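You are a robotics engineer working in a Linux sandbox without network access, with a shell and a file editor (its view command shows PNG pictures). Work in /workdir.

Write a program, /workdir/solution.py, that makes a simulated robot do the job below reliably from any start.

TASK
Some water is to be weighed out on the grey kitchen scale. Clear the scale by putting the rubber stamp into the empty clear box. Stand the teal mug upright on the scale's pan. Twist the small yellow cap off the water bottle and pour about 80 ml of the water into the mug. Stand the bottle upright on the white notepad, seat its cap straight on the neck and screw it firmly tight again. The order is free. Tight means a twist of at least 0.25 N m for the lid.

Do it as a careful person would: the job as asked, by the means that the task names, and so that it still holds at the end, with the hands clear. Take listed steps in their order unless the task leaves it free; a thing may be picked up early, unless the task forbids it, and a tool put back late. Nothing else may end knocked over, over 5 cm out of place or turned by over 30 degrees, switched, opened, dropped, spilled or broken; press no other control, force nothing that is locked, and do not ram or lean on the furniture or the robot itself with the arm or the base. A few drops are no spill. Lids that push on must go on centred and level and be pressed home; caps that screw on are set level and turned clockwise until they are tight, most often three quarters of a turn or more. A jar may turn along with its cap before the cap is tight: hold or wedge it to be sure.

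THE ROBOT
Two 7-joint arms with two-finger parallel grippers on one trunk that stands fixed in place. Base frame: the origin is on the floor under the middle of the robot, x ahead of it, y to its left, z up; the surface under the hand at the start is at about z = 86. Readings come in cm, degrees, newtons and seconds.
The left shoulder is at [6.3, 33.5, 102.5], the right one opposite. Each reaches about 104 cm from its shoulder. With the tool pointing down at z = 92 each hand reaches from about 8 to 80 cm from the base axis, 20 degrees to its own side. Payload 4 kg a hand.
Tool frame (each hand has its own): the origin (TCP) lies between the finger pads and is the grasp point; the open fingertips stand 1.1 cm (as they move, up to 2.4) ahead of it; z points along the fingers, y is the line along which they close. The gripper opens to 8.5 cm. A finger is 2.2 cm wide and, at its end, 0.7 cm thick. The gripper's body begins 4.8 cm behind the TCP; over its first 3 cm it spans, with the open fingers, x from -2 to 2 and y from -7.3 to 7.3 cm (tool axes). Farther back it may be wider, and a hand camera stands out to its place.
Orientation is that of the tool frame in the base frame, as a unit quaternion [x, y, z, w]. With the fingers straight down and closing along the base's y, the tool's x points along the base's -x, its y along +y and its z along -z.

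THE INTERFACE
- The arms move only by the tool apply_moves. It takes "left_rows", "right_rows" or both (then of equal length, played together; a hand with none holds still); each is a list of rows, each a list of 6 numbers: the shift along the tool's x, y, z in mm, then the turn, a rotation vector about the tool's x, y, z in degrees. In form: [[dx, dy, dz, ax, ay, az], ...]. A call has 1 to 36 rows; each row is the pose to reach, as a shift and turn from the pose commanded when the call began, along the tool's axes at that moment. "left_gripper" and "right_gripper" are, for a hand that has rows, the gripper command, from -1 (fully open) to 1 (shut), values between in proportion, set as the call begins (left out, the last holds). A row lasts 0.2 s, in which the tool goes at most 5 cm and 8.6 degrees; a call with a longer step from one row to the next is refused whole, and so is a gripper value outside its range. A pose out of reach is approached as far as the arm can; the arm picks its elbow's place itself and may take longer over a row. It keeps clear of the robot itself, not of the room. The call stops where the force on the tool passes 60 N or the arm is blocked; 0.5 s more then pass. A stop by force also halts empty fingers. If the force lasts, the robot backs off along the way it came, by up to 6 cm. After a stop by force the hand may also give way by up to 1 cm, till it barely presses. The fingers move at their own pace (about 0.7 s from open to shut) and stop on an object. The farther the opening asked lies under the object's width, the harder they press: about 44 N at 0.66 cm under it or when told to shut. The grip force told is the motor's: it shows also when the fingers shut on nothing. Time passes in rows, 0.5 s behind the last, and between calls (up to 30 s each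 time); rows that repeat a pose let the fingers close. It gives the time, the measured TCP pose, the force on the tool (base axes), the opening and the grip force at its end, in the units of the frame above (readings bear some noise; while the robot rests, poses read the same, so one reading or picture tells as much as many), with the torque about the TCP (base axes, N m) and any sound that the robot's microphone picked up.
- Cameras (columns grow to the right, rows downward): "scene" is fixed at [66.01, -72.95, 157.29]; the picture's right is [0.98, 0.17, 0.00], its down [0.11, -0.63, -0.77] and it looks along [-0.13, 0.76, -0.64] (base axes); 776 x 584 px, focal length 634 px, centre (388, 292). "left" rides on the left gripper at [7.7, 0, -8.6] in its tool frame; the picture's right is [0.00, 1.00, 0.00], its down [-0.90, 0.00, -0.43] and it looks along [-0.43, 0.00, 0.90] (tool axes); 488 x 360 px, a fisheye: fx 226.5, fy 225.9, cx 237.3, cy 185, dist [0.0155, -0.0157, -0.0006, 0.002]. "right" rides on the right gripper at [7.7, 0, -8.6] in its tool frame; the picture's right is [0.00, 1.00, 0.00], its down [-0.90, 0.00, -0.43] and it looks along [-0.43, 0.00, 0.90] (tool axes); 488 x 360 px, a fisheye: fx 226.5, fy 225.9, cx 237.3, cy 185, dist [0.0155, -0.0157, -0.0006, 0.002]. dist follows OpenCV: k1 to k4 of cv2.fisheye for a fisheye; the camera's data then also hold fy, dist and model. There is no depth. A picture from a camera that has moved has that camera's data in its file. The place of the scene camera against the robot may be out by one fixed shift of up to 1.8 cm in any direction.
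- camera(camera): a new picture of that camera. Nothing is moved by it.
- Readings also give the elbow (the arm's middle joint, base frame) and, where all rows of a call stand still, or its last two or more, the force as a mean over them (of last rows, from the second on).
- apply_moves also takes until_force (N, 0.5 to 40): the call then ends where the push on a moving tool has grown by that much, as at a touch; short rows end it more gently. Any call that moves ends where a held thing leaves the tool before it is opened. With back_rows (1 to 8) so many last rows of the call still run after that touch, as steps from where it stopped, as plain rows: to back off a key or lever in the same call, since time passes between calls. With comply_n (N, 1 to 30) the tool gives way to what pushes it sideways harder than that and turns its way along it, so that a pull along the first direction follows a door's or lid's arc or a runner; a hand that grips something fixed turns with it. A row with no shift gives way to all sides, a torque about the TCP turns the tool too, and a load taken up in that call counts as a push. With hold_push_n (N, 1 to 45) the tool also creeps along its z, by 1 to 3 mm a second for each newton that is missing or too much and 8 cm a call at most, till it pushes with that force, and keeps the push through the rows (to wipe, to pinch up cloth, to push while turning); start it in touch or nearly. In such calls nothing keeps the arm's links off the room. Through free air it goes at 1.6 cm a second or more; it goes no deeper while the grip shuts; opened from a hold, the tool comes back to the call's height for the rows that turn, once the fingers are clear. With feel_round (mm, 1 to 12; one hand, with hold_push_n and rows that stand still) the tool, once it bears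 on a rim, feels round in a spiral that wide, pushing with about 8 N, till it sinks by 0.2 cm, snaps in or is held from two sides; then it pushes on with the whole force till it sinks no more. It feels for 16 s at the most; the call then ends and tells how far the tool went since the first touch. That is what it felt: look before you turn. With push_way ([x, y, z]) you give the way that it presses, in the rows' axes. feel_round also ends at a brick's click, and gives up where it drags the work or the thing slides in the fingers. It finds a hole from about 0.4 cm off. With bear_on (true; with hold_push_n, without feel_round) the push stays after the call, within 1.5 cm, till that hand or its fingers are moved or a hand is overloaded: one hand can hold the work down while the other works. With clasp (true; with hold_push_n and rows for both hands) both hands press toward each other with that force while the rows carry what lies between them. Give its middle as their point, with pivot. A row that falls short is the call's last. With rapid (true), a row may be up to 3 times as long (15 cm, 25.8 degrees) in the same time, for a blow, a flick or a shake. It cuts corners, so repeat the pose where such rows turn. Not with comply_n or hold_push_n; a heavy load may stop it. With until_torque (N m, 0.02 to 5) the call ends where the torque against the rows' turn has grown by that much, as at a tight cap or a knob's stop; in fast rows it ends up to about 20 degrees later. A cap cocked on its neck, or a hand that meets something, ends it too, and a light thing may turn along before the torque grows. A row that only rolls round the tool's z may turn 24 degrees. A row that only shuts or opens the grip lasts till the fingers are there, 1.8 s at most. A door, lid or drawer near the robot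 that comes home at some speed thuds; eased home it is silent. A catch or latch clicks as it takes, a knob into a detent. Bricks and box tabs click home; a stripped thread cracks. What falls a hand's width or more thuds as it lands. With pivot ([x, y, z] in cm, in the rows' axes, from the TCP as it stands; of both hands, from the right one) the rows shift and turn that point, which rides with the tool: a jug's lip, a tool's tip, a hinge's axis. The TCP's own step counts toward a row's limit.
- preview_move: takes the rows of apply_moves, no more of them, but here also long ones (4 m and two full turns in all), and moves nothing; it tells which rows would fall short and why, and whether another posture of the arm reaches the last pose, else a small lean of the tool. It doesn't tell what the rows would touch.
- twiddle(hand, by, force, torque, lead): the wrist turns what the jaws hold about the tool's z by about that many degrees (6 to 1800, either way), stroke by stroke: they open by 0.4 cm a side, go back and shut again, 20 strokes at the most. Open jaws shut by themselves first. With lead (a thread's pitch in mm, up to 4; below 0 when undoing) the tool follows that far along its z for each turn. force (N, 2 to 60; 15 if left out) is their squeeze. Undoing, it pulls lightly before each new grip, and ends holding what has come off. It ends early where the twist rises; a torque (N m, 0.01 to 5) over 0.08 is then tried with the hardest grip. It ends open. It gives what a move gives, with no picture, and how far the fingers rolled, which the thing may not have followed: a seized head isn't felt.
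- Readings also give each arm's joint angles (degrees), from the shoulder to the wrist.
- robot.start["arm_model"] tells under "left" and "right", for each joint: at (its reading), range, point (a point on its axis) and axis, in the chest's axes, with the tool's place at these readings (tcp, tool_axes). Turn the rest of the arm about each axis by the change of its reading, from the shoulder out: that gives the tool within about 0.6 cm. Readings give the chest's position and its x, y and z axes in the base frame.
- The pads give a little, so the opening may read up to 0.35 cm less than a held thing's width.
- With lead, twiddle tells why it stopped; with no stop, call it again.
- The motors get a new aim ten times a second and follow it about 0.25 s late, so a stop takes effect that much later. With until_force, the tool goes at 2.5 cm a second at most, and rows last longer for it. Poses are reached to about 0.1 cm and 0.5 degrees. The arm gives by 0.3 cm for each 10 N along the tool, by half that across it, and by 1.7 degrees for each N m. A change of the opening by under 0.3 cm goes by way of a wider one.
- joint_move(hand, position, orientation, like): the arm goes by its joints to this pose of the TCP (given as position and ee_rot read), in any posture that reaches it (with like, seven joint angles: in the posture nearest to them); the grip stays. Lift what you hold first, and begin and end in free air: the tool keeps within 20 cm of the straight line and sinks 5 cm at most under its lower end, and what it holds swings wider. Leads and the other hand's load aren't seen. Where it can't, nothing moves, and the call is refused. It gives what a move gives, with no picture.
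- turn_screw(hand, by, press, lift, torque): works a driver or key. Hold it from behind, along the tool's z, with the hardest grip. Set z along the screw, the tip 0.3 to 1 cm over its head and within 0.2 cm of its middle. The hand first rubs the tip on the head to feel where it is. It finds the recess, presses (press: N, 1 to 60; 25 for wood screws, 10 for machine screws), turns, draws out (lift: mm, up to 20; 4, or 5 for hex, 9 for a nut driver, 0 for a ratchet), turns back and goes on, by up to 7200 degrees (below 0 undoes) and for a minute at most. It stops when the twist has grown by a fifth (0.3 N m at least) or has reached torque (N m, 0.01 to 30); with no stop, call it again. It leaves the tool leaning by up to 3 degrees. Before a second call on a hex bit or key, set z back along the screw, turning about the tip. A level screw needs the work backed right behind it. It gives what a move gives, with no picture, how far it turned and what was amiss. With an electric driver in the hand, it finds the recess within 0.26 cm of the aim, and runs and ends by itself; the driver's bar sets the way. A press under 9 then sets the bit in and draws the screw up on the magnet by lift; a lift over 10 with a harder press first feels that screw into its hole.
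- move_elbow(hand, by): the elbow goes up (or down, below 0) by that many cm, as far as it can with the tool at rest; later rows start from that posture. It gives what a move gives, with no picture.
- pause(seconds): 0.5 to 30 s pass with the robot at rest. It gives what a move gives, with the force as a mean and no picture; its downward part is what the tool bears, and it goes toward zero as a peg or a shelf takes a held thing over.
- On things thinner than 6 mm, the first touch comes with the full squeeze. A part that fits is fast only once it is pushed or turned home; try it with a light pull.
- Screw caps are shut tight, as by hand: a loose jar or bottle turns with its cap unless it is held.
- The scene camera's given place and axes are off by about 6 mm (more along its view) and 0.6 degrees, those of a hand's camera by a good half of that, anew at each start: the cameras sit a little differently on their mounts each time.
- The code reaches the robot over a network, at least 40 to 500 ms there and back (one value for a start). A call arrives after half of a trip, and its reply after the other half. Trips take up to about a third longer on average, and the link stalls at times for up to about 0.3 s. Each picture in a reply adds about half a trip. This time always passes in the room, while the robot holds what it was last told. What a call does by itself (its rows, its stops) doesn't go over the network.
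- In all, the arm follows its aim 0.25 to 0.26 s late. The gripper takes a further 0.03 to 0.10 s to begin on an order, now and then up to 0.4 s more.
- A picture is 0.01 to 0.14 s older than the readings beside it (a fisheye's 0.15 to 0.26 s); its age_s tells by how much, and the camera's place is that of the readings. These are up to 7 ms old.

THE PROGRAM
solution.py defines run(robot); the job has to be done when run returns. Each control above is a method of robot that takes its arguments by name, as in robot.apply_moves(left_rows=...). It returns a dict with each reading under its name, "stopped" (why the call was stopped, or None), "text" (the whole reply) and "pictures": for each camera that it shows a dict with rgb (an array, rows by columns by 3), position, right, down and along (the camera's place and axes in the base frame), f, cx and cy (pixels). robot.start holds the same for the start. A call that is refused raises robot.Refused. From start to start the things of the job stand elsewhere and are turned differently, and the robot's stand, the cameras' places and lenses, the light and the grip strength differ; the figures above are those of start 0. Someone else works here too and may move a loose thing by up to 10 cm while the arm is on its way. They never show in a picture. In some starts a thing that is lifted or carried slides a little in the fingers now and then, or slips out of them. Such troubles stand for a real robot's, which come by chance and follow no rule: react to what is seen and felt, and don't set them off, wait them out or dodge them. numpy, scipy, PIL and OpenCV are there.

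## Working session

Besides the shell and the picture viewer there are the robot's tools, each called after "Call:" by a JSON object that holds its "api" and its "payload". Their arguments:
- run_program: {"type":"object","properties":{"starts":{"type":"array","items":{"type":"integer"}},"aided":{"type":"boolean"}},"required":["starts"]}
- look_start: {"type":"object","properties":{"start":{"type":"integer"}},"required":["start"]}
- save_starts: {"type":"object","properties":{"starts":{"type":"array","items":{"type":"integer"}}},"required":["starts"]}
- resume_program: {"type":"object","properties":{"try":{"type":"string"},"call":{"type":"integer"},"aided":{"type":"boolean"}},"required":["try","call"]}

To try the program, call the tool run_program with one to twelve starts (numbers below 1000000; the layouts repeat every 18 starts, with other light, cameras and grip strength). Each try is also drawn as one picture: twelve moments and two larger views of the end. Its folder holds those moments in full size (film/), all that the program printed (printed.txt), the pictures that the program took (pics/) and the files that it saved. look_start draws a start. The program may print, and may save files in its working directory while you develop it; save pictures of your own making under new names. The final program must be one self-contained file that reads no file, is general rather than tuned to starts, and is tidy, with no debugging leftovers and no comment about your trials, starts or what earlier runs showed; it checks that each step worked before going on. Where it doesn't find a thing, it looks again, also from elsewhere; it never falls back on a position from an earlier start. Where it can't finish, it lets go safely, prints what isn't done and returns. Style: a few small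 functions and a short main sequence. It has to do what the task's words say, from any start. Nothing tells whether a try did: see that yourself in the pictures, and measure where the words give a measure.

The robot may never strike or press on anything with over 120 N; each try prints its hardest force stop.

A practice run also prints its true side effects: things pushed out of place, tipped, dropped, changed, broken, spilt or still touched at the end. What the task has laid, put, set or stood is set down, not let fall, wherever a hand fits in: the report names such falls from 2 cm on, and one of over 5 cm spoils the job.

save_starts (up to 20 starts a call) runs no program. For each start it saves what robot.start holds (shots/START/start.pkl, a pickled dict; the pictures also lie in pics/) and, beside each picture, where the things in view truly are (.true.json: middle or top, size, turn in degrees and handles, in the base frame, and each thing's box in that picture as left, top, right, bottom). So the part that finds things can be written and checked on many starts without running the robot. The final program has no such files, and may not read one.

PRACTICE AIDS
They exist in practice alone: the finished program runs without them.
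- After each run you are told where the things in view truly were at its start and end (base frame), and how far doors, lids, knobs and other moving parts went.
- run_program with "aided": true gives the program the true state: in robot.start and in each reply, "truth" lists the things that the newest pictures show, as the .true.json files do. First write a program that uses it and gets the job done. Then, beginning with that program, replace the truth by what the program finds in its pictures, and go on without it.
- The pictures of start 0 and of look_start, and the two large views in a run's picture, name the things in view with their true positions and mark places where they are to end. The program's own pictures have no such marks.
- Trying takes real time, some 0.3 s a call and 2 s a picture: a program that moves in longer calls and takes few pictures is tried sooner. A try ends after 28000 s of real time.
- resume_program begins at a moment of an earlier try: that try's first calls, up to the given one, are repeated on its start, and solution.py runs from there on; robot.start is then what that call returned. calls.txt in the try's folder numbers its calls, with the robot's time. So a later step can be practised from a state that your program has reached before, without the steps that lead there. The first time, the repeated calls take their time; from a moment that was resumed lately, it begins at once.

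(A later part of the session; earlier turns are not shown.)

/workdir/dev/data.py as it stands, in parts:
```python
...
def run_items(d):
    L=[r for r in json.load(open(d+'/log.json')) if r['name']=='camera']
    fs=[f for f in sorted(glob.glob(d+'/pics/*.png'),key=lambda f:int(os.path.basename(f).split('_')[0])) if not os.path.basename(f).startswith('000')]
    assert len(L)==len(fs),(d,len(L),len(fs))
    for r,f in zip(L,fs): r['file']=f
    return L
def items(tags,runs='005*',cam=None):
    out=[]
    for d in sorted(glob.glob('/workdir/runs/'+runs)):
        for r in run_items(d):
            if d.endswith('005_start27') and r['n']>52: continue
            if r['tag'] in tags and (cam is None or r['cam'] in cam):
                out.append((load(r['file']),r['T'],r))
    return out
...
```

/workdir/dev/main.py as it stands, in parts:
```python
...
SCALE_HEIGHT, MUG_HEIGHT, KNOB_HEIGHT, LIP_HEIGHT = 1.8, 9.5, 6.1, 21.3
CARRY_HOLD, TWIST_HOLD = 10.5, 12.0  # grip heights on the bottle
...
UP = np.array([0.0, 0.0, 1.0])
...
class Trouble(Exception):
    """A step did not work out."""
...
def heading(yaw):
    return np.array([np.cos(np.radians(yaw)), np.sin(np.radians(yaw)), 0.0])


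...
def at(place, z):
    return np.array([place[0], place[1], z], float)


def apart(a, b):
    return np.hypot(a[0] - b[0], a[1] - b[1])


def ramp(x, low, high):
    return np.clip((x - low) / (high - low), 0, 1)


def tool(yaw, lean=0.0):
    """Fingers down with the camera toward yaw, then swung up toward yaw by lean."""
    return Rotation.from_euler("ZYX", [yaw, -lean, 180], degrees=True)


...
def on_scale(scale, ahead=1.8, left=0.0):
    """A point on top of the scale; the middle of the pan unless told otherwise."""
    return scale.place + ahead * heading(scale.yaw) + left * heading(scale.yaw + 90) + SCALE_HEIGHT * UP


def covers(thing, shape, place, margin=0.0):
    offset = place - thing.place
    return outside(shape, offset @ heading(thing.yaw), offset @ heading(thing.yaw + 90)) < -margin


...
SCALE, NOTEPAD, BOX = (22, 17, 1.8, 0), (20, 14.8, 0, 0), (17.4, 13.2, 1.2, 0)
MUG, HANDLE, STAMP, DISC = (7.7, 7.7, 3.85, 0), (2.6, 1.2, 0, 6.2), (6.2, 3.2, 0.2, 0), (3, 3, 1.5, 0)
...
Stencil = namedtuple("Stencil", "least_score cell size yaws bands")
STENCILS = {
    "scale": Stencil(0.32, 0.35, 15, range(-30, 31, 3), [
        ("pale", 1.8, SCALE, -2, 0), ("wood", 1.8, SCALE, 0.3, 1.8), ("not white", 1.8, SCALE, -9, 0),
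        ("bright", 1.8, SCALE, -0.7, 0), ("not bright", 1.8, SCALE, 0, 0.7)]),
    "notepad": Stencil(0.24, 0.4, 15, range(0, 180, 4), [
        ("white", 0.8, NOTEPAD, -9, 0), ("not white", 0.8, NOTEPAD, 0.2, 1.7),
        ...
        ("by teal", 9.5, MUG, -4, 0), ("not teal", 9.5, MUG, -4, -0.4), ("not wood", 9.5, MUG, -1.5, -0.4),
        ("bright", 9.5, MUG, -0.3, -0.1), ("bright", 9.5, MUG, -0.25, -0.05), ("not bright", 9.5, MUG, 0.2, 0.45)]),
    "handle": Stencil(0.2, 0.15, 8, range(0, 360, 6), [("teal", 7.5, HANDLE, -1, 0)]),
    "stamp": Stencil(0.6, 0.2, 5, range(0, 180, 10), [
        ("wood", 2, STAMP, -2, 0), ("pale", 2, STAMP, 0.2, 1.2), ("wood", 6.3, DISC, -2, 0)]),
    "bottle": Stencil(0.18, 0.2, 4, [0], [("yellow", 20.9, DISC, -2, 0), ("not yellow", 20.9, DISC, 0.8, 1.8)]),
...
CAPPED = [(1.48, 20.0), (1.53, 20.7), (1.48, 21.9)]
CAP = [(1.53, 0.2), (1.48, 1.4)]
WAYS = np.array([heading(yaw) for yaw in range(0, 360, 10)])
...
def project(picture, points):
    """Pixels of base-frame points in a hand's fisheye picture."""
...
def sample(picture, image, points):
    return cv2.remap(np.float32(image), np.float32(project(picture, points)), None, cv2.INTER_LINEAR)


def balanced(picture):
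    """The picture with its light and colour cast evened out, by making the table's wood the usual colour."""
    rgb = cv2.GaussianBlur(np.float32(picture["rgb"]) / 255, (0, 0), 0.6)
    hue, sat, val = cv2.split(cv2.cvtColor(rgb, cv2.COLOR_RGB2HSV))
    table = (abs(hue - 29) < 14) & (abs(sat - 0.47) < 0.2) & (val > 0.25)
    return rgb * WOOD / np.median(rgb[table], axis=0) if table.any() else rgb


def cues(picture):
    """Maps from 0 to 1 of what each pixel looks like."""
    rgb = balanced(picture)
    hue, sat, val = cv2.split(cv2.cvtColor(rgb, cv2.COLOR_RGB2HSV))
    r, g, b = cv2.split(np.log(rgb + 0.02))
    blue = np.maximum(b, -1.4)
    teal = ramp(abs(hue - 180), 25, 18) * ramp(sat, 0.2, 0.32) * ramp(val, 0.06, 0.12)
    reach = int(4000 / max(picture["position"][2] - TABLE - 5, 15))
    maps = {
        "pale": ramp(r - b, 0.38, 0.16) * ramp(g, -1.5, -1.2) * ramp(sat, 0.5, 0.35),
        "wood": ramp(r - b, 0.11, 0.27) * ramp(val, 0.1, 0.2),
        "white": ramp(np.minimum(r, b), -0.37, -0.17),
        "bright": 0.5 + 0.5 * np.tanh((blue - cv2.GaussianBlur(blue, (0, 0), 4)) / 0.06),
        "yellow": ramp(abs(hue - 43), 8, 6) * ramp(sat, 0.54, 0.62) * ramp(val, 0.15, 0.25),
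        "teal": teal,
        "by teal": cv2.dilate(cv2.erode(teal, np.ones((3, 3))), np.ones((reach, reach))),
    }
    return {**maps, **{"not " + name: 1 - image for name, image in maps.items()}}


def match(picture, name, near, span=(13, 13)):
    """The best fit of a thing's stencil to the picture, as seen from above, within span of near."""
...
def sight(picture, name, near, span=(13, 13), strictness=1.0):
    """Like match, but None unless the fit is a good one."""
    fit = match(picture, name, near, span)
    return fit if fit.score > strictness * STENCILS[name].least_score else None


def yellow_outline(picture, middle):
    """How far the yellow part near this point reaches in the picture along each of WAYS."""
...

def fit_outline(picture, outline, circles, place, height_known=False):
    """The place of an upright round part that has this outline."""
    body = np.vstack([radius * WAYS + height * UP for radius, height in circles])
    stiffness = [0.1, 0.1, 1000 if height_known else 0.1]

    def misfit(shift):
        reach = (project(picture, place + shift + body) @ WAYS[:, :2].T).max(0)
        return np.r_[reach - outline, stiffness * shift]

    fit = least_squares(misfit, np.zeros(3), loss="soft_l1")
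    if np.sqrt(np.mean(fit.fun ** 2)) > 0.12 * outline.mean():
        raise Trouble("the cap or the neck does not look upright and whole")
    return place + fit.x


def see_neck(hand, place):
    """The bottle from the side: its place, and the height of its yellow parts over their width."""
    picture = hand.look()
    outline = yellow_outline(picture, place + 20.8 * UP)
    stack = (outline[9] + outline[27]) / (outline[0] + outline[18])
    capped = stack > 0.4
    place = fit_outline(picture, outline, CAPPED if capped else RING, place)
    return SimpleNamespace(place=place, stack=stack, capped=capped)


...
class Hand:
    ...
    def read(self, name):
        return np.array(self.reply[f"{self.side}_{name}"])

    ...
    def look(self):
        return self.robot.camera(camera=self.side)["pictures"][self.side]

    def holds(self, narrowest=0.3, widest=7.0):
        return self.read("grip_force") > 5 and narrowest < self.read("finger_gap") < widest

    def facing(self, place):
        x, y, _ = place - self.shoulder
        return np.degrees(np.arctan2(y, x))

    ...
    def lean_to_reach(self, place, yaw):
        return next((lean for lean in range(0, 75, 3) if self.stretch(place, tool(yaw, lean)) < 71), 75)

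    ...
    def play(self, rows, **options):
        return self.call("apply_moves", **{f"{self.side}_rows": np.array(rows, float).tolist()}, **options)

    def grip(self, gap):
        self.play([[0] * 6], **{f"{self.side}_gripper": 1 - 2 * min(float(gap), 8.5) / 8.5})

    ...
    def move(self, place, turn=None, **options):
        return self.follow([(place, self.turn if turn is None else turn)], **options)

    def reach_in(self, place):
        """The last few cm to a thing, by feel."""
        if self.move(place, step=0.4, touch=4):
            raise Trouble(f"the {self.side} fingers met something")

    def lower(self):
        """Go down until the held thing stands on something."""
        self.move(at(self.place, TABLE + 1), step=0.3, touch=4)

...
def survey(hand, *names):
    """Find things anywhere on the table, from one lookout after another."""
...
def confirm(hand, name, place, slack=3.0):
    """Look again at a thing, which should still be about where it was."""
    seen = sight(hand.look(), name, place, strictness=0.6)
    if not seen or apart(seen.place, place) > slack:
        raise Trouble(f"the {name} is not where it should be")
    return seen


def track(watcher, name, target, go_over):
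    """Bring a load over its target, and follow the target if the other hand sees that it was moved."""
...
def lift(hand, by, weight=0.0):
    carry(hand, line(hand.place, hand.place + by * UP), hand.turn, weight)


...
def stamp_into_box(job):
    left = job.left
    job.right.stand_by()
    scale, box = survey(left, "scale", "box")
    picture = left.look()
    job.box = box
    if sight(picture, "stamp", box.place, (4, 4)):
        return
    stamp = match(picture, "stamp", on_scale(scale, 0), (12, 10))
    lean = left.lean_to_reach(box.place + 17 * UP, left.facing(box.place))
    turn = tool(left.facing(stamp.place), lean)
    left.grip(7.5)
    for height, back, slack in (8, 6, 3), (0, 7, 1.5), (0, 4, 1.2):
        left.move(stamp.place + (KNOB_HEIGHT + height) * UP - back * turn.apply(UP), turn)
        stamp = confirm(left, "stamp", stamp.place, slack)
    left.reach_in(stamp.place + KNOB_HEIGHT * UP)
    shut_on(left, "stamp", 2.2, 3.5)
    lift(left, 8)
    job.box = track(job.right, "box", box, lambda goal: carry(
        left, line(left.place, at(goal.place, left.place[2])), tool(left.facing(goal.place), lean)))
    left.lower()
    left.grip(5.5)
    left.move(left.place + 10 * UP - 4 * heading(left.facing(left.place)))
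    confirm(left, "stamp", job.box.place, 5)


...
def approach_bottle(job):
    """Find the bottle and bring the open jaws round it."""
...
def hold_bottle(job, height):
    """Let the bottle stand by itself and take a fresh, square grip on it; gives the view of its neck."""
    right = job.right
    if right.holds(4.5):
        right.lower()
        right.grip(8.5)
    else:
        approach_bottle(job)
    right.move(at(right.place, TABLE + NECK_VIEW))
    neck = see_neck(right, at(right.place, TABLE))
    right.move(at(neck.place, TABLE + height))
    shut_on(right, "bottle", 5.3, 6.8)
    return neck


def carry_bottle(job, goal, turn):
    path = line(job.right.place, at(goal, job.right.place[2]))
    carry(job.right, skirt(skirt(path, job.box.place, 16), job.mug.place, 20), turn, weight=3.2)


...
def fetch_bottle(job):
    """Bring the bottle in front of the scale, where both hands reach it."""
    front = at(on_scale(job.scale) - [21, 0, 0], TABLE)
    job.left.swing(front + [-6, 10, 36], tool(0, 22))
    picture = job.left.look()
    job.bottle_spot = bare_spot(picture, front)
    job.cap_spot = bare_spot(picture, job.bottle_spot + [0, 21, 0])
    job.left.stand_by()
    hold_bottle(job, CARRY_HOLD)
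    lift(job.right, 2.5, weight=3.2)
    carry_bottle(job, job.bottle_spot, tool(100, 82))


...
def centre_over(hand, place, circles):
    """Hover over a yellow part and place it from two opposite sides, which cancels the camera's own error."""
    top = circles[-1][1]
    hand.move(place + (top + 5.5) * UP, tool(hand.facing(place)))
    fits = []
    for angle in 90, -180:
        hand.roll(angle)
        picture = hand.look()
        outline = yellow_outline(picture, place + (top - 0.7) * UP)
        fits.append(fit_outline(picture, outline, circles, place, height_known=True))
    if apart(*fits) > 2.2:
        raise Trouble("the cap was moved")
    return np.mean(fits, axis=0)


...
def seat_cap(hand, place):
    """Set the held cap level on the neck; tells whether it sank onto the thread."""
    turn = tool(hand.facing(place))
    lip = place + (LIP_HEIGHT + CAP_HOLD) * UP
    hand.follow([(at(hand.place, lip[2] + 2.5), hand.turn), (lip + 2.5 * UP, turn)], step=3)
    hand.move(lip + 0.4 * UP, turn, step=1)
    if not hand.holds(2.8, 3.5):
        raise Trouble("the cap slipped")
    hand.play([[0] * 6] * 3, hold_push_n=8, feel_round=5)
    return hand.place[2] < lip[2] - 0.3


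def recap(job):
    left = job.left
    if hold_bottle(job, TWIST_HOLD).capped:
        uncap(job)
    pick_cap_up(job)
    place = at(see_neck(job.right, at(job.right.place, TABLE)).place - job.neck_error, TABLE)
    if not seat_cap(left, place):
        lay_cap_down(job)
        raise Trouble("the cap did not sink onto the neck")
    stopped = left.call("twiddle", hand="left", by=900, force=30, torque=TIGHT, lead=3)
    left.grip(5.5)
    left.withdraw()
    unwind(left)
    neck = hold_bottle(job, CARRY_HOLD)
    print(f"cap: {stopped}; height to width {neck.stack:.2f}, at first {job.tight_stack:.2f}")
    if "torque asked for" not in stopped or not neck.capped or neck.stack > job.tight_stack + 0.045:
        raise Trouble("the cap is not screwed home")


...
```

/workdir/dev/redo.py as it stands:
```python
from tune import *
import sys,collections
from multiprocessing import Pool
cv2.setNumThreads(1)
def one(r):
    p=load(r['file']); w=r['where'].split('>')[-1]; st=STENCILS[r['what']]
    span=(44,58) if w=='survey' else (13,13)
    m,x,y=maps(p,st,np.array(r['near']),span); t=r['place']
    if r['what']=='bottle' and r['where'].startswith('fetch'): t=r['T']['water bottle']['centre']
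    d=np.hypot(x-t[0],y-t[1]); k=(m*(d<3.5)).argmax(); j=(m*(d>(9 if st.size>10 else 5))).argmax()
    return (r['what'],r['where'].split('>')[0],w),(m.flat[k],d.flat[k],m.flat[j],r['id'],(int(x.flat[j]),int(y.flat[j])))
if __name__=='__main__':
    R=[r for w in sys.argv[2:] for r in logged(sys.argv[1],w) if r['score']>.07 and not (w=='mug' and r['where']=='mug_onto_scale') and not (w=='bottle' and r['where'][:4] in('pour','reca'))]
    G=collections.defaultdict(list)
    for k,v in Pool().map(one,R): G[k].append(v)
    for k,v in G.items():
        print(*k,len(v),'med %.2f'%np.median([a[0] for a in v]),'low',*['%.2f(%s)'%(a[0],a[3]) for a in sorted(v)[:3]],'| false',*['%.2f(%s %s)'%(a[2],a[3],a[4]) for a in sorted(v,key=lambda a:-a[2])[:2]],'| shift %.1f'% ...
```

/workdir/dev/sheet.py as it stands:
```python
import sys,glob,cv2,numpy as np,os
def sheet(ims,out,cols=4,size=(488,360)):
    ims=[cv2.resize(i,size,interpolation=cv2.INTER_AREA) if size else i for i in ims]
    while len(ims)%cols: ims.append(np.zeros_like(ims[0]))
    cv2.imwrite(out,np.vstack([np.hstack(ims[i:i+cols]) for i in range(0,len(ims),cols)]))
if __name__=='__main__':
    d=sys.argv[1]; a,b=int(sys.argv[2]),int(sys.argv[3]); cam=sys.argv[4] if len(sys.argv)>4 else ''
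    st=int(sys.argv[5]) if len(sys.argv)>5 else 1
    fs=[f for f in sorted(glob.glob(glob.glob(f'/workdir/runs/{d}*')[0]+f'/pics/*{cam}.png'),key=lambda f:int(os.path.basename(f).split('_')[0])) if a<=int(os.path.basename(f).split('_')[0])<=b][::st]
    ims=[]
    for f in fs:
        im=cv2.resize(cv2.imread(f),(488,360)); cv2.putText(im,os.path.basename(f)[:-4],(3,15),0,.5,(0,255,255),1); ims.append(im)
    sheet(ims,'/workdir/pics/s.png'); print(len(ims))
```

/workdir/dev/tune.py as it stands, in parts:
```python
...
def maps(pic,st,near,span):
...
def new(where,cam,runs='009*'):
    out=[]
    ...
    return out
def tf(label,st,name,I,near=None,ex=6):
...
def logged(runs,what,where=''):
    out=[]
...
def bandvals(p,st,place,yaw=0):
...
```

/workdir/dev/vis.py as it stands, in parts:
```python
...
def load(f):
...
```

View /workdir/pics/s.png

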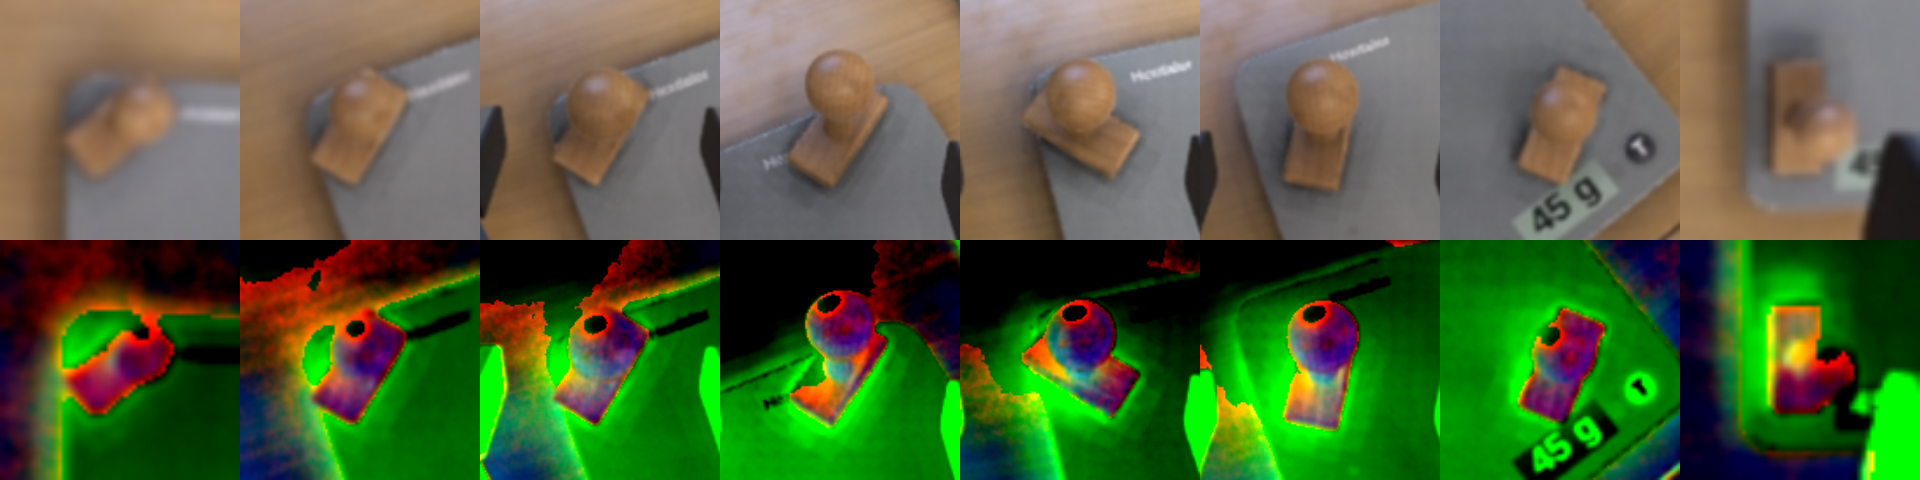

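```bash
cd /workdir/dev; python3 - <<'E'
from tune import *
from sheet import sheet
R=[r for r in logged('009 010','stamp') if r['score']>.45]
ims=[]
for r in R:
    p=load(r['file']); b=balanced(p); rr,g,bb=cv2.split(np.log(b+.02)); q=rr-g-.3*(g-bb)
    hue,sat,val=cv2.split(cv2.cvtColor(b,cv2.COLOR_RGB2HSV)); t=(abs(hue-29)<14)&(abs(sat-.47)<.2)&(val>.25)
    u,v=np.mgrid[-2.6:2.6:.2,-1.2:1.2:.2]; P=np.array(r['place'])+2*UP+u[...,None]*heading(r['yaw'])+v[...,None]*heading(r['yaw']+90)
    s=sample(p,q,P)
    if r['n'] in(4,8) or r['n']>20: print(r['id'],np.percentile(s,[10,50]),np.percentile(q[t],[50,90,97]),end='   ' if r['n']<20 else '\n')
    if r['id'] in '113:4 112:4 110:4 113:11'.split() or (r['n']>20 and len(ims)<2): ims.append(cv2.applyColorMap(np.uint8(ramp(q,.1,.28)*255),cv2.COLORMAP_VIRIDIS))
sheet(ims[:6],'../pics/s.png',3,(400,295))
E
```

```text
100:4 [0.17 0.19] [0.12 0.14 0.15]   100:22 [0.17 0.19] [0.13 0.15 0.18]
101:4 [0.17 0.18] [0.12 0.14 0.15]   101:21 [0.17 0.19] [0.13 0.16 0.2 ]
103:8 [0.18 0.19] [0.13 0.15 0.16]   103:26 [0.2  0.21] [0.14 0.17 0.21]
107:4 [0.16 0.19] [0.12 0.14 0.15]   107:22 [0.17 0.19] [0.13 0.15 0.19]
108:4 [0.17 0.18] [0.13 0.14 0.15]   108:24 [0.18 0.2 ] [0.13 0.15 0.19]
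109:4 [0.17 0.18] [0.12 0.14 0.15]   109:23 [0.17 0.19] [0.13 0.15 0.19]
110:4 [0.17 0.19] [0.13 0.15 0.15]   110:24 [0.2  0.21] [0.14 0.16 0.21]
111:4 [0.16 0.18] [0.13 0.14 0.15]   111:23 [0.18 0.19] [0.13 0.15 0.19]
112:4 [0.17 0.19] [0.13 0.15 0.15]   112:24 [0.17 0.19] [0.13 0.15 0.18]
113:4 [0.17 0.19] [0.13 0.16 0.17]   113:23 [0.17 0.18] [0.13 0.15 0.18]
114:4 [0.16 0.18] [0.12 0.14 0.15]   114:24 [0.19 0.2 ] [0.14 0.16 0.21]
115:4 [0.18 0.19] [0.12 0.15 0.16]   115:22 [0.17 0.19] [0.14 0.16 0.18]
116:4 [0.17 0.19] [0.13 0.16 0.16]   116:24 [0.17 0.19] [0.14 0.16 0.19]
117:4 [0.17 0.19] [0.13 0.14 0.15]   117:24 [0.17 0.19] [0.13 0.15 0.19]
120:4 [0.17 0.19] [0.12 0.14 0.15]   120:24 [0.17 0.19] [0.12 0.15 0.18]
122:4 [0.17 0.19] [0.13 0.14 0.15]   122:24 [0.17 0.18] [0.13 0.15 0.18]
```

View /workdir/pics/s.png

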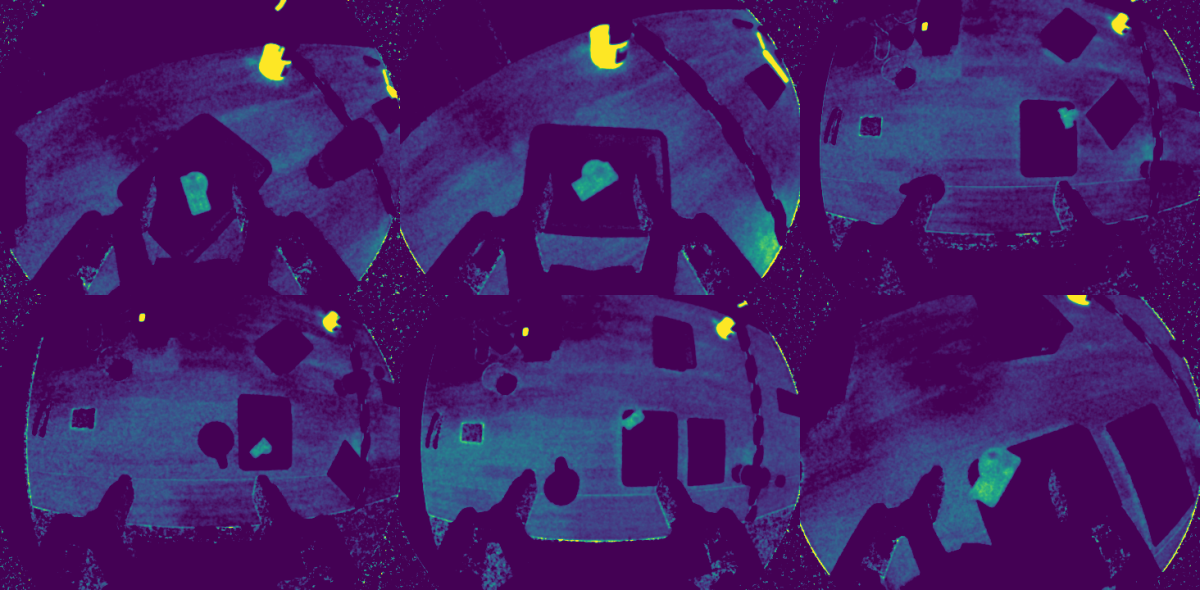

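```bash
cd /workdir; python3 - <<'E'
s=open('dev/main.py').read()
def rep(a,b,n=1):
    global s
    assert s.count(a)==n,(a,s.count(a))
    s=s.replace(a,b)
rep('''        "white": ramp''','''        "russet": ramp(abs(r - 1.3 * g + 0.3 * b - 0.21), 0.065, 0.04) * ramp(val, 0.2, 0.3),
        "white": ramp''')
rep('''("wood", 2, STAMP, -2, 0), ("pale", 2, STAMP, 0.2, 1.2), ("wood", 6.3, DISC, -2, 0)''','''("russet", 2, STAMP, -2, 0), ("not russet", 2, STAMP, 0.2, 1.2), ("russet", 6.3, DISC, -2, 0),
        ("not russet", 6.3, DISC, 0.5, 2.5)''')
rep('''("not bright", 9.5, MUG, 0.2, 0.45)]),''','''("not bright", 9.5, MUG, 0.2, 0.45),
        ("not bright", 9.5, MUG, 0.3, 0.7), ("not bright", 9.5, MUG, -1.3, -0.8), ("bright", 9.5, MUG, -0.35, -0.15)]),''')
open('dev/main.py','w').write(s)
E
cd dev; sed -i "s/if r\['score'\]>.07 and/if r['score']>(.45 if w=='stamp' else .07) and not (w=='mug' and r['where'].startswith('pour') and r['where'].endswith('survey')) and/" redo.py; python3 redo.py "009 010" stamp mug; python3 - <<'E'
from tune import *
R={r['id']:r for r in logged('009 010','mug')}
for k in '112:47 113:30 103:30 115:153 116:39 110:54'.split():
    r=R[k]; p=load(r['file']); st=STENCILS['mug']; m,x,y=maps(p,st,np.array(r['near']),(44,58) if 'survey' in r['where'] else (13,13)); j=(m*(np.hypot(x-r['place'][0],y-r['place'][1])>5)).argmax()
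    print(k,bandvals(p,st,r['place']),bandvals(p,st,[x.flat[j],y.flat[j],r['near'][2]]))
st=Stencil(0,.2,4,[0],[("yellow",20.2,DISC,-.3,0),("not yellow",20.6,DISC,-2,-.7),("not yellow",20.2,DISC,.5,1.5)])
TR={'108':(40.1,10.2),'115':(40.7,-.2),'117':(40,5.2),'122':(35.2,1)}
for r in logged('010','bottle'):
    if r['id'] in '108:134 108:136 115:129 115:131 117:177 117:179 122:150 122:152'.split():
        m,x,y=maps(load(r['file']),st,at((62,0),86),(44,58)); t=TR[r['id'][:3]]; d=np.hypot(x-t[0],y-t[1]); k=(m*(d<3)).argmax(); print(r['id'],m.flat[k].round(2),d.flat[k].round(1),m[d>5].max().round(2),m[(d>5)&(d<14)].max().round(2))
E
```

```text
stamp stamp_into_box stamp_into_box 16 med 0.55 low 0.41(109:4) 0.45(110:4) 0.45(114:4) | false 0.24(113:4 (60, 16)) 0.12(110:4 (64, 17)) | shift 0.6
stamp stamp_into_box confirm 60 med 0.69 low 0.39(120:11) 0.53(120:9) 0.53(113:7) | false 0.31(107:7 (64, 16)) 0.28(113:9 (59, 15)) | shift 0.6
mug mug_onto_scale survey 27 med 0.16 low 0.06(103:30) 0.08(113:30) 0.08(110:31) | false 0.05(112:47 (53, 7)) 0.04(101:25 (25, 22)) | shift 0.3
mug mug_onto_scale confirm 76 med 0.19 low 0.05(115:37) 0.07(116:39) 0.07(115:35) | false 0.07(101:28 (24, 23)) 0.06(110:54 (53, 5)) | shift 0.3
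mug pour confirm 26 med 0.27 low 0.12(103:108) 0.20(115:140) 0.20(100:116) | false 0.07(109:107 (54, 5)) 0.06(120:108 (54, 10)) | shift 0.2
mug pour mug_onto_scale 18 med 0.23 low 0.16(115:103) 0.17(115:153) 0.17(115:137) | false 0.06(116:106 (49, 1)) 0.05(110:108 (53, 6)) | shift 0.1
112:47 [1.   1.   1.   0.99 0.99 0.63 0.73 0.55 0.98] [1.   1.   1.   0.77 0.76 0.5  0.55 0.36 0.78]
113:30 [1.   1.   0.98 0.76 0.76 0.48 0.54 0.72 0.75] [0.89 1.   0.9  0.47 0.47 0.58 0.57 0.6  0.48]
103:30 [1.   1.   1.   0.69 0.69 0.61 0.67 0.4  0.68] [1.   0.98 1.   0.44 0.44 0.66 0.68 0.61 0.45]
115:153 [1.   1.   1.   0.97 0.99 0.44 0.67 0.64 0.93] [0.98 1.   1.   0.72 0.71 0.53 0.57 0.37 0.73]
116:39 [1.   1.   0.97 0.64 0.72 0.66 0.68 0.56 0.54] [1.   1.   0.88 0.55 0.55 0.52 0.56 0.63 0.55]
110:54 [1.   1.   1.   0.97 0.97 0.68 0.65 0.61 0.94] [1.   1.   1.   0.77 0.75 0.54 0.59 0.45 0.78]
108:134 0.02 0.9 0.24 0.24
108:136 0.26 2.3 0.17 0.17
115:129 0.0 2.6 0.24 0.24
115:131 0.19 2.9 0.24 0.24
117:177 0.04 1.7 0.24 0.24
117:179 0.25 2.9 0.25 0.25
122:150 0.0 2.8 0.24 0.24
122:152 0.23 3.0 0.24 0.24
```

```bash
cd /workdir; python3 - <<'E'
s=open('dev/main.py').read()
def rep(a,b,n=1):
    global s
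    assert s.count(a)==n,(a,s.count(a))
    s=s.replace(a,b)
rep('''("not bright", 9.5, MUG, 0.3, 0.7), ("not bright", 9.5, MUG, -1.3, -0.8), ("bright", 9.5, MUG, -0.35, -0.15)]),''','''("dim", 0, MUG, -4, -1)]),''')
rep('''        "white": ramp''','''        "dim": ramp(r, -0.7, -1.0),
        "white": ramp''')
rep('"stamp": Stencil(0.6,','"stamp": Stencil(0.33,')
open('dev/main.py','w').write(s)
E
cd dev; python3 redo.py "009 010" mug; cat > y5.py <<'E'
from tune import *
from sheet import sheet
def blob(picture, middle,op):
    r, g, b = cv2.split(cv2.GaussianBlur(np.float32(picture["rgb"]), (0, 0), 0.7))
    gold = np.minimum(r, g) - b - 0.6 * abs(r - g)
    radius = 3.6 * picture["f"] / np.linalg.norm(middle - picture["position"])
    if op: gold=cv2.medianBlur(np.uint8(np.clip(gold,0,255)),2*int(radius/op)+1)
    pixels = np.dstack(np.indices(gold.shape)[::-1])
    window = np.linalg.norm(pixels - M.project(picture, middle), axis=2) < radius
    ground, peak = np.percentile(gold[window], [60, 99.5])
    mask = window & (gold > 0.7 * max(ground, 0) + 0.3 * peak)
    _, labels = cv2.connectedComponents(cv2.dilate(np.uint8(mask), np.ones((int(radius / 7) + 1, 3))))
    return mask & (labels == np.bincount(labels[mask], np.float32(gold[mask]) ** 2).argmax()),peak
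ims=[]
for d in sorted(glob.glob('/workdir/runs/010*')):
    o=[]
    for r in run_items(d):
        if r['where'].endswith('see_neck') and 'approach' not in r['where']:
            p=load(r['file']); mid=at(r['right_position'],106.8) if 'right_position' in r else None
            if mid is None:
                mid=at([q for q in json.load(open(d+'/log.json')) if q['n']<r['n'] and 'right_position' in q][-1]['right_position'],106.8)
            t=[]
            for op in 0,20:
                m,pk=blob(p,mid,op); y,x=np.nonzero(m); t+=[(np.ptp(y)+.6)/(np.ptp(x)+.6)]
            o.append('%.2f/%.2f/%.2f'%(*t,m.sum()/np.ptp(x)**2))
            if (d[-3:],r['n']) in [('108',118),('115',113),('122',134)] or (d[-3:] in('116','110') and t[1]>.6 and r['where'][:2] in('un','re')):
                im=p['rgb'][:,:,::-1].copy(); im[cv2.morphologyEx(np.uint8(m),cv2.MORPH_GRADIENT,np.ones((2,2)))>0]=(0,0,255); ims.append(cv2.resize(im[30:190,160:320],(256,256)))
    if o: print(d[-3:],*o)
sheet(ims,'../pics/s.png',7,None)
E
python3 y5.py
```

```text
mug mug_onto_scale survey 27 med 0.52 low 0.25(113:30) 0.30(113:46) 0.30(103:30) | false 0.22(101:25 (21, 29)) 0.16(122:31 (83, 35)) | shift 0.5
mug mug_onto_scale confirm 76 med 0.55 low 0.28(116:39) 0.30(115:37) 0.31(113:66) | false 0.20(101:28 (22, 23)) 0.19(112:39 (63, 7)) | shift 0.2
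mug pour confirm 26 med 0.56 low 0.38(103:108) 0.44(107:101) 0.44(100:116) | false 0.18(103:108 (47, -7)) 0.18(108:127 (53, 10)) | shift 0.2
mug pour mug_onto_scale 18 med 0.50 low 0.38(115:153) 0.39(115:103) 0.39(115:137) | false 0.17(108:124 (53, 10)) 0.16(120:105 (52, 10)) | shift 0.1
108 0.77/0.76/0.63 0.81/0.81/0.70 0.23/0.22/0.18 0.55/0.31/0.17
109 0.78/0.78/0.68 0.78/0.79/0.68 0.21/0.18/0.16 0.33/0.30/0.18 0.31/0.28/0.17 0.20/0.19/0.16 0.77/0.77/0.68 0.76/0.76/0.65
110 0.81/0.81/0.70 0.81/0.81/0.69 0.23/0.22/0.18 0.34/0.33/0.18 0.35/0.30/0.17 0.24/0.21/0.17 0.79/0.79/0.70 0.81/0.81/0.71
111 0.82/0.82/0.71 0.81/0.81/0.69 0.28/0.22/0.17 0.35/0.30/0.17 0.33/0.28/0.17 0.23/0.22/0.16 0.80/0.80/0.70 0.82/0.82/0.69
115 0.82/0.82/0.72 0.82/0.82/0.73 0.28/0.25/0.18 0.58/0.35/0.18
116 0.79/0.79/0.66 0.80/0.80/0.66 0.22/0.20/0.16 0.35/0.29/0.16 0.35/0.27/0.16 0.21/0.18/0.16 0.77/0.78/0.68 0.79/0.79/0.65
117 0.85/0.85/0.72 0.85/0.85/0.74 0.29/0.23/0.18 0.38/0.33/0.17 0.56/0.31/0.17
120 0.81/0.81/0.71 0.82/0.82/0.72 0.26/0.25/0.17 0.36/0.30/0.17 0.34/0.30/0.17 0.22/0.22/0.17 0.80/0.80/0.71 0.82/0.82/0.73 0.79/0.79/0.71
122 0.83/0.84/0.76 0.84/0.85/0.75 0.32/0.24/0.18 0.56/0.32/0.18
```

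View /workdir/pics/s.png

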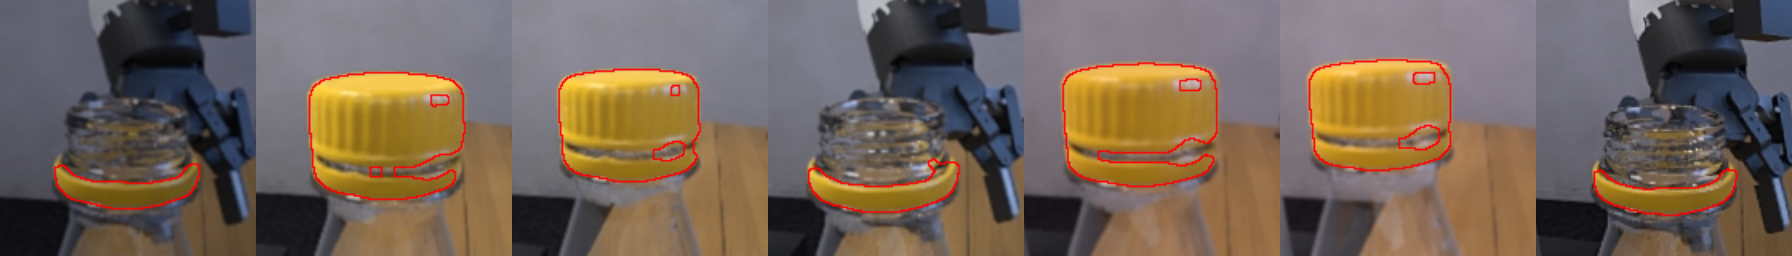

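```bash
cd /workdir; python3 - <<'E'
s=open('dev/main.py').read()
def rep(a,b,n=1):
    global s
    assert s.count(a)==n,(a,s.count(a))
    s=s.replace(a,b)
rep('''    gold = np.minimum(r, g) - b - 0.6 * abs(r - g)
    radius = 3.6 * picture["f"] / np.linalg.norm(middle - picture["position"])
''','''    radius = 3.6 * picture["f"] / np.linalg.norm(middle - picture["position"])
    gold = np.maximum(np.minimum(r, g) - b - 0.6 * abs(r - g), 0)
    gold = np.float32(cv2.medianBlur(np.uint8(gold), 2 * int(radius / 20) + 1))
''')
rep('0.7 * max(ground, 0) + 0.3 * peak','0.7 * ground + 0.3 * peak')
a=s.index('def fit_outline('); b=s.index('def see_neck(')
s=s[:a]+'''def fit_outline(picture, outline, circles, place, from_above=False):
    """The place of an upright round part with this outline. Seen from the side, only its lower half counts."""
    body = np.vstack([radius * WAYS + height * UP for radius, height in circles])
    counts = from_above | (WAYS[:, 1] > -0.1)
    stiffness = [0.1, 0.1, 1000 if from_above else 0.1]

    def misfit(shift):
        reach = (project(picture, place + shift + body) @ WAYS[:, :2].T).max(0)
        return np.r_[(reach - outline)[counts], stiffness * shift]

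    fit = least_squares(misfit, np.zeros(3), loss="soft_l1")
    if np.sqrt(np.mean(fit.fun ** 2)) > 0.12 * outline.mean():
        raise Trouble("the cap or the neck does not look upright and whole")
    return place + fit.x


'''+s[b:]
rep('height_known=True','from_above=True')
rep('capped = stack > 0.4','capped = stack > 0.5')
rep('''    scale, box = survey(left, "scale", "box")
    picture = left.look()
    job.box = box
    if sight(picture, "stamp", box.place, (4, 4)):
        return
    stamp = match(picture, "stamp", on_scale(scale, 0), (12, 10))
    lean = left.lean_to_reach(box.place + 17 * UP, left.facing(box.place))
    turn = tool(left.facing(stamp.place), lean)
''','''    scale, job.box, stamp = survey(left, "scale", "box", "stamp")
    if covers(job.box, BOX, stamp.place, 1):
        return
    place = stamp.place + covers(scale, SCALE, stamp.place, -1) * SCALE_HEIGHT * UP
    lean = left.lean_to_reach(job.box.place + 17 * UP, left.facing(job.box.place))
    turn = tool(left.facing(place), lean)
''')
rep('''        left.move(stamp.place + (KNOB_HEIGHT + height) * UP - back * turn.apply(UP), turn)
        stamp = confirm(left, "stamp", stamp.place, slack)
    left.reach_in(stamp.place + KNOB_HEIGHT * UP)
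''','''        left.move(place + (KNOB_HEIGHT + height) * UP - back * turn.apply(UP), turn)
        place = confirm(left, "stamp", place, slack).place
    left.reach_in(place + KNOB_HEIGHT * UP)
''')
rep('track(job.right, "box", box, lambda','track(job.right, "box", job.box, lambda')
rep('''        right.lower()
        right.grip(8.5)
    else:
        approach_bottle(job)
''','''        right.lower()
    right.grip(8.5)
''')
rep('''def carry_bottle(''','''def pick_bottle_up(job):
    if not job.right.holds(4.5):
        approach_bottle(job)
    hold_bottle(job, CARRY_HOLD)
    lift(job.right, 2.5, weight=3.2)


def carry_bottle(''')
rep('''    hold_bottle(job, CARRY_HOLD)
    lift(job.right, 2.5, weight=3.2)
    carry_bottle''','''    pick_bottle_up(job)
    carry_bottle''')
rep('''    hold_bottle(job, CARRY_HOLD)
    lift(right, 2.5, weight=3.2)
    track(''','''    pick_bottle_up(job)
    track(''')
rep('''    hand.play([[0] * 6] * 3, hold_push_n=8, feel_round=5)
    return hand.place[2] < lip[2] - 0.3
''','''    for search in {}, {"feel_round": 5}:
        hand.play([[0] * 6] * 8, hold_push_n=8, **search)
        if hand.place[2] < lip[2] - 0.35:
            return True
    return False
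''')
rep('job.tight_stack + 0.045','job.tight_stack + 0.04')
open('dev/main.py','w').write(s)
E
cd dev; python3 - <<'E'
from tune import *
L=items(['survey'],cam=['left'])+new('stamp_into_box>survey','left','0[01][09]*')
tf('stamp',STENCILS['stamp'],'rubber stamp',L)
for r in logged('010','fit','see_neck'):
    if r['id'][:3] in('109','116','120'):
        p=load(r['file']); h=SimpleNamespace(look=lambda:p); n=see_neck(h,np.array(r['near'])); print(r['id'],r['where'].split('>')[-2],np.round(r['place'],2),n.place,round(n.stack,2))
print(max(apart(fit_outline(p:=load(r['file']),yellow_outline(p,np.array(r['near'])+(c:=CAP if 'pick' in r['where'] else CAPPED)[-1][1]*UP-.7*UP),c,np.array(r['near']),from_above=True),r['place']) for r in logged('009 010','fit','centre_over')))
E
```

```text
stamp [0.61 0.56 0.58 0.63 0.62 0.56 0.63 0.52 0.58 0.64 0.59 0.65 0.61 0.5  0.51 0.49 0.6  0.59 0.5  0.52 0.59 0.56 0.54 0.56] 
   false [0.18 0.21 0.3  0.23 0.13 0.15 0.23 0.12 0.19 0.1  0.14 0.14 0.29 0.15 0.19 0.22 0.18 0.23 0.13 0.15 0.21 0.16 0.11 0.11] err 0.6 1.8
109:62 approach_bottle [ 39.35 -32.63  85.88] [ 39.33 -32.27  85.84] 0.67
109:64 approach_bottle [ 39.49 -33.9   85.91] [ 39.51 -34.24  86.01] 0.71
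109:66 approach_bottle [ 39.52 -33.94  85.93] [ 39.55 -34.09  86.  ] 0.71
109:69 hold_bottle [ 39.6  -34.15  85.92] [ 39.61 -34.36  86.05] 0.78
109:81 hold_bottle [40.41  5.86 85.92] [40.42  5.73 86.01] 0.79
109:101 uncap [40.33  6.01 85.96] [40.31  6.12 85.96] 0.18
109:114 hold_bottle [40.46  5.48 86.09] [40.44  5.55 86.08] 0.3
109:165 hold_bottle [40.51  5.71 86.1 ] [40.49  5.79 86.09] 0.28
109:183 recap [40.37  6.32 85.98] [40.33  6.52 85.96] 0.19
109:195 hold_bottle [40.36  6.16 85.92] [40.4   5.99 86.02] 0.77
109:202 hold_bottle [40.32  6.25 85.95] [40.35  6.1  86.04] 0.76
116:64 approach_bottle [ 68.52 -26.83  85.66] [ 68.77 -26.25  85.58] 0.66
116:66 approach_bottle [ 67.98 -28.48  85.72] [ 67.9  -28.62  85.78] 0.7
116:68 approach_bottle [ 67.9  -28.54  85.74] [ 67.89 -28.53  85.78] 0.7
116:71 hold_bottle [ 67.77 -28.94  85.77] [ 67.68 -29.11  85.9 ] 0.79
116:83 hold_bottle [34.73  0.25 85.81] [34.77  0.07 85.92] 0.8
116:103 uncap [34.16  0.43 85.87] [34.12  0.57 85.86] 0.2
116:116 hold_bottle [34.3   0.05 85.93] [34.29  0.08 85.95] 0.29
116:173 hold_bottle [33.82  0.27 85.95] [33.82  0.32 85.97] 0.27
116:191 recap [33.27  0.98 85.88] [33.23  1.09 85.9 ] 0.18
116:203 hold_bottle [33.18  0.8  85.76] [33.23  0.64 85.86] 0.78
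116:210 hold_bottle [32.8   0.79 85.79] [32.85  0.6  85.9 ] 0.79
120:63 approach_bottle [ 55.   -26.69  85.49] [ 55.01 -26.93  85.54] 0.68
120:65 approach_bottle [ 55.03 -27.64  85.52] [ 55.01 -27.97  85.64] 0.73
120:67 approach_bottle [ 55.07 -27.79  85.54] [ 55.08 -28.05  85.65] 0.73
120:70 hold_bottle [ 55.07 -27.88  85.53] [ 55.06 -28.02  85.63] 0.81
120:82 hold_bottle [40.34 11.18 85.53] [40.36 11.04 85.63] 0.82
120:102 uncap [40.75 11.31 85.58] [40.74 11.44 85.56] 0.25
120:115 hold_bottle [40.72 10.88 85.76] [40.7  10.93 85.76] 0.3
120:172 hold_bottle [41.16 10.89 85.75] [41.15 10.9  85.77] 0.3
120:190 recap [41.41 11.61 85.59] [41.39 11.78 85.57] 0.22
120:202 hold_bottle [41.38 11.51 85.53] [41.41 11.35 85.63] 0.8
120:209 hold_bottle [41.49 11.57 85.49] [41.52 11.41 85.59] 0.82
120:218 hold_bottle [41.66 11.95 85.58] [41.68 11.77 85.69] 0.79
0.024847289406003257
```

```bash
cd /workdir; cat dev/main.py dev/shim.py > solution.py; python3 -c "import solution"
```

```text
(no output)
```

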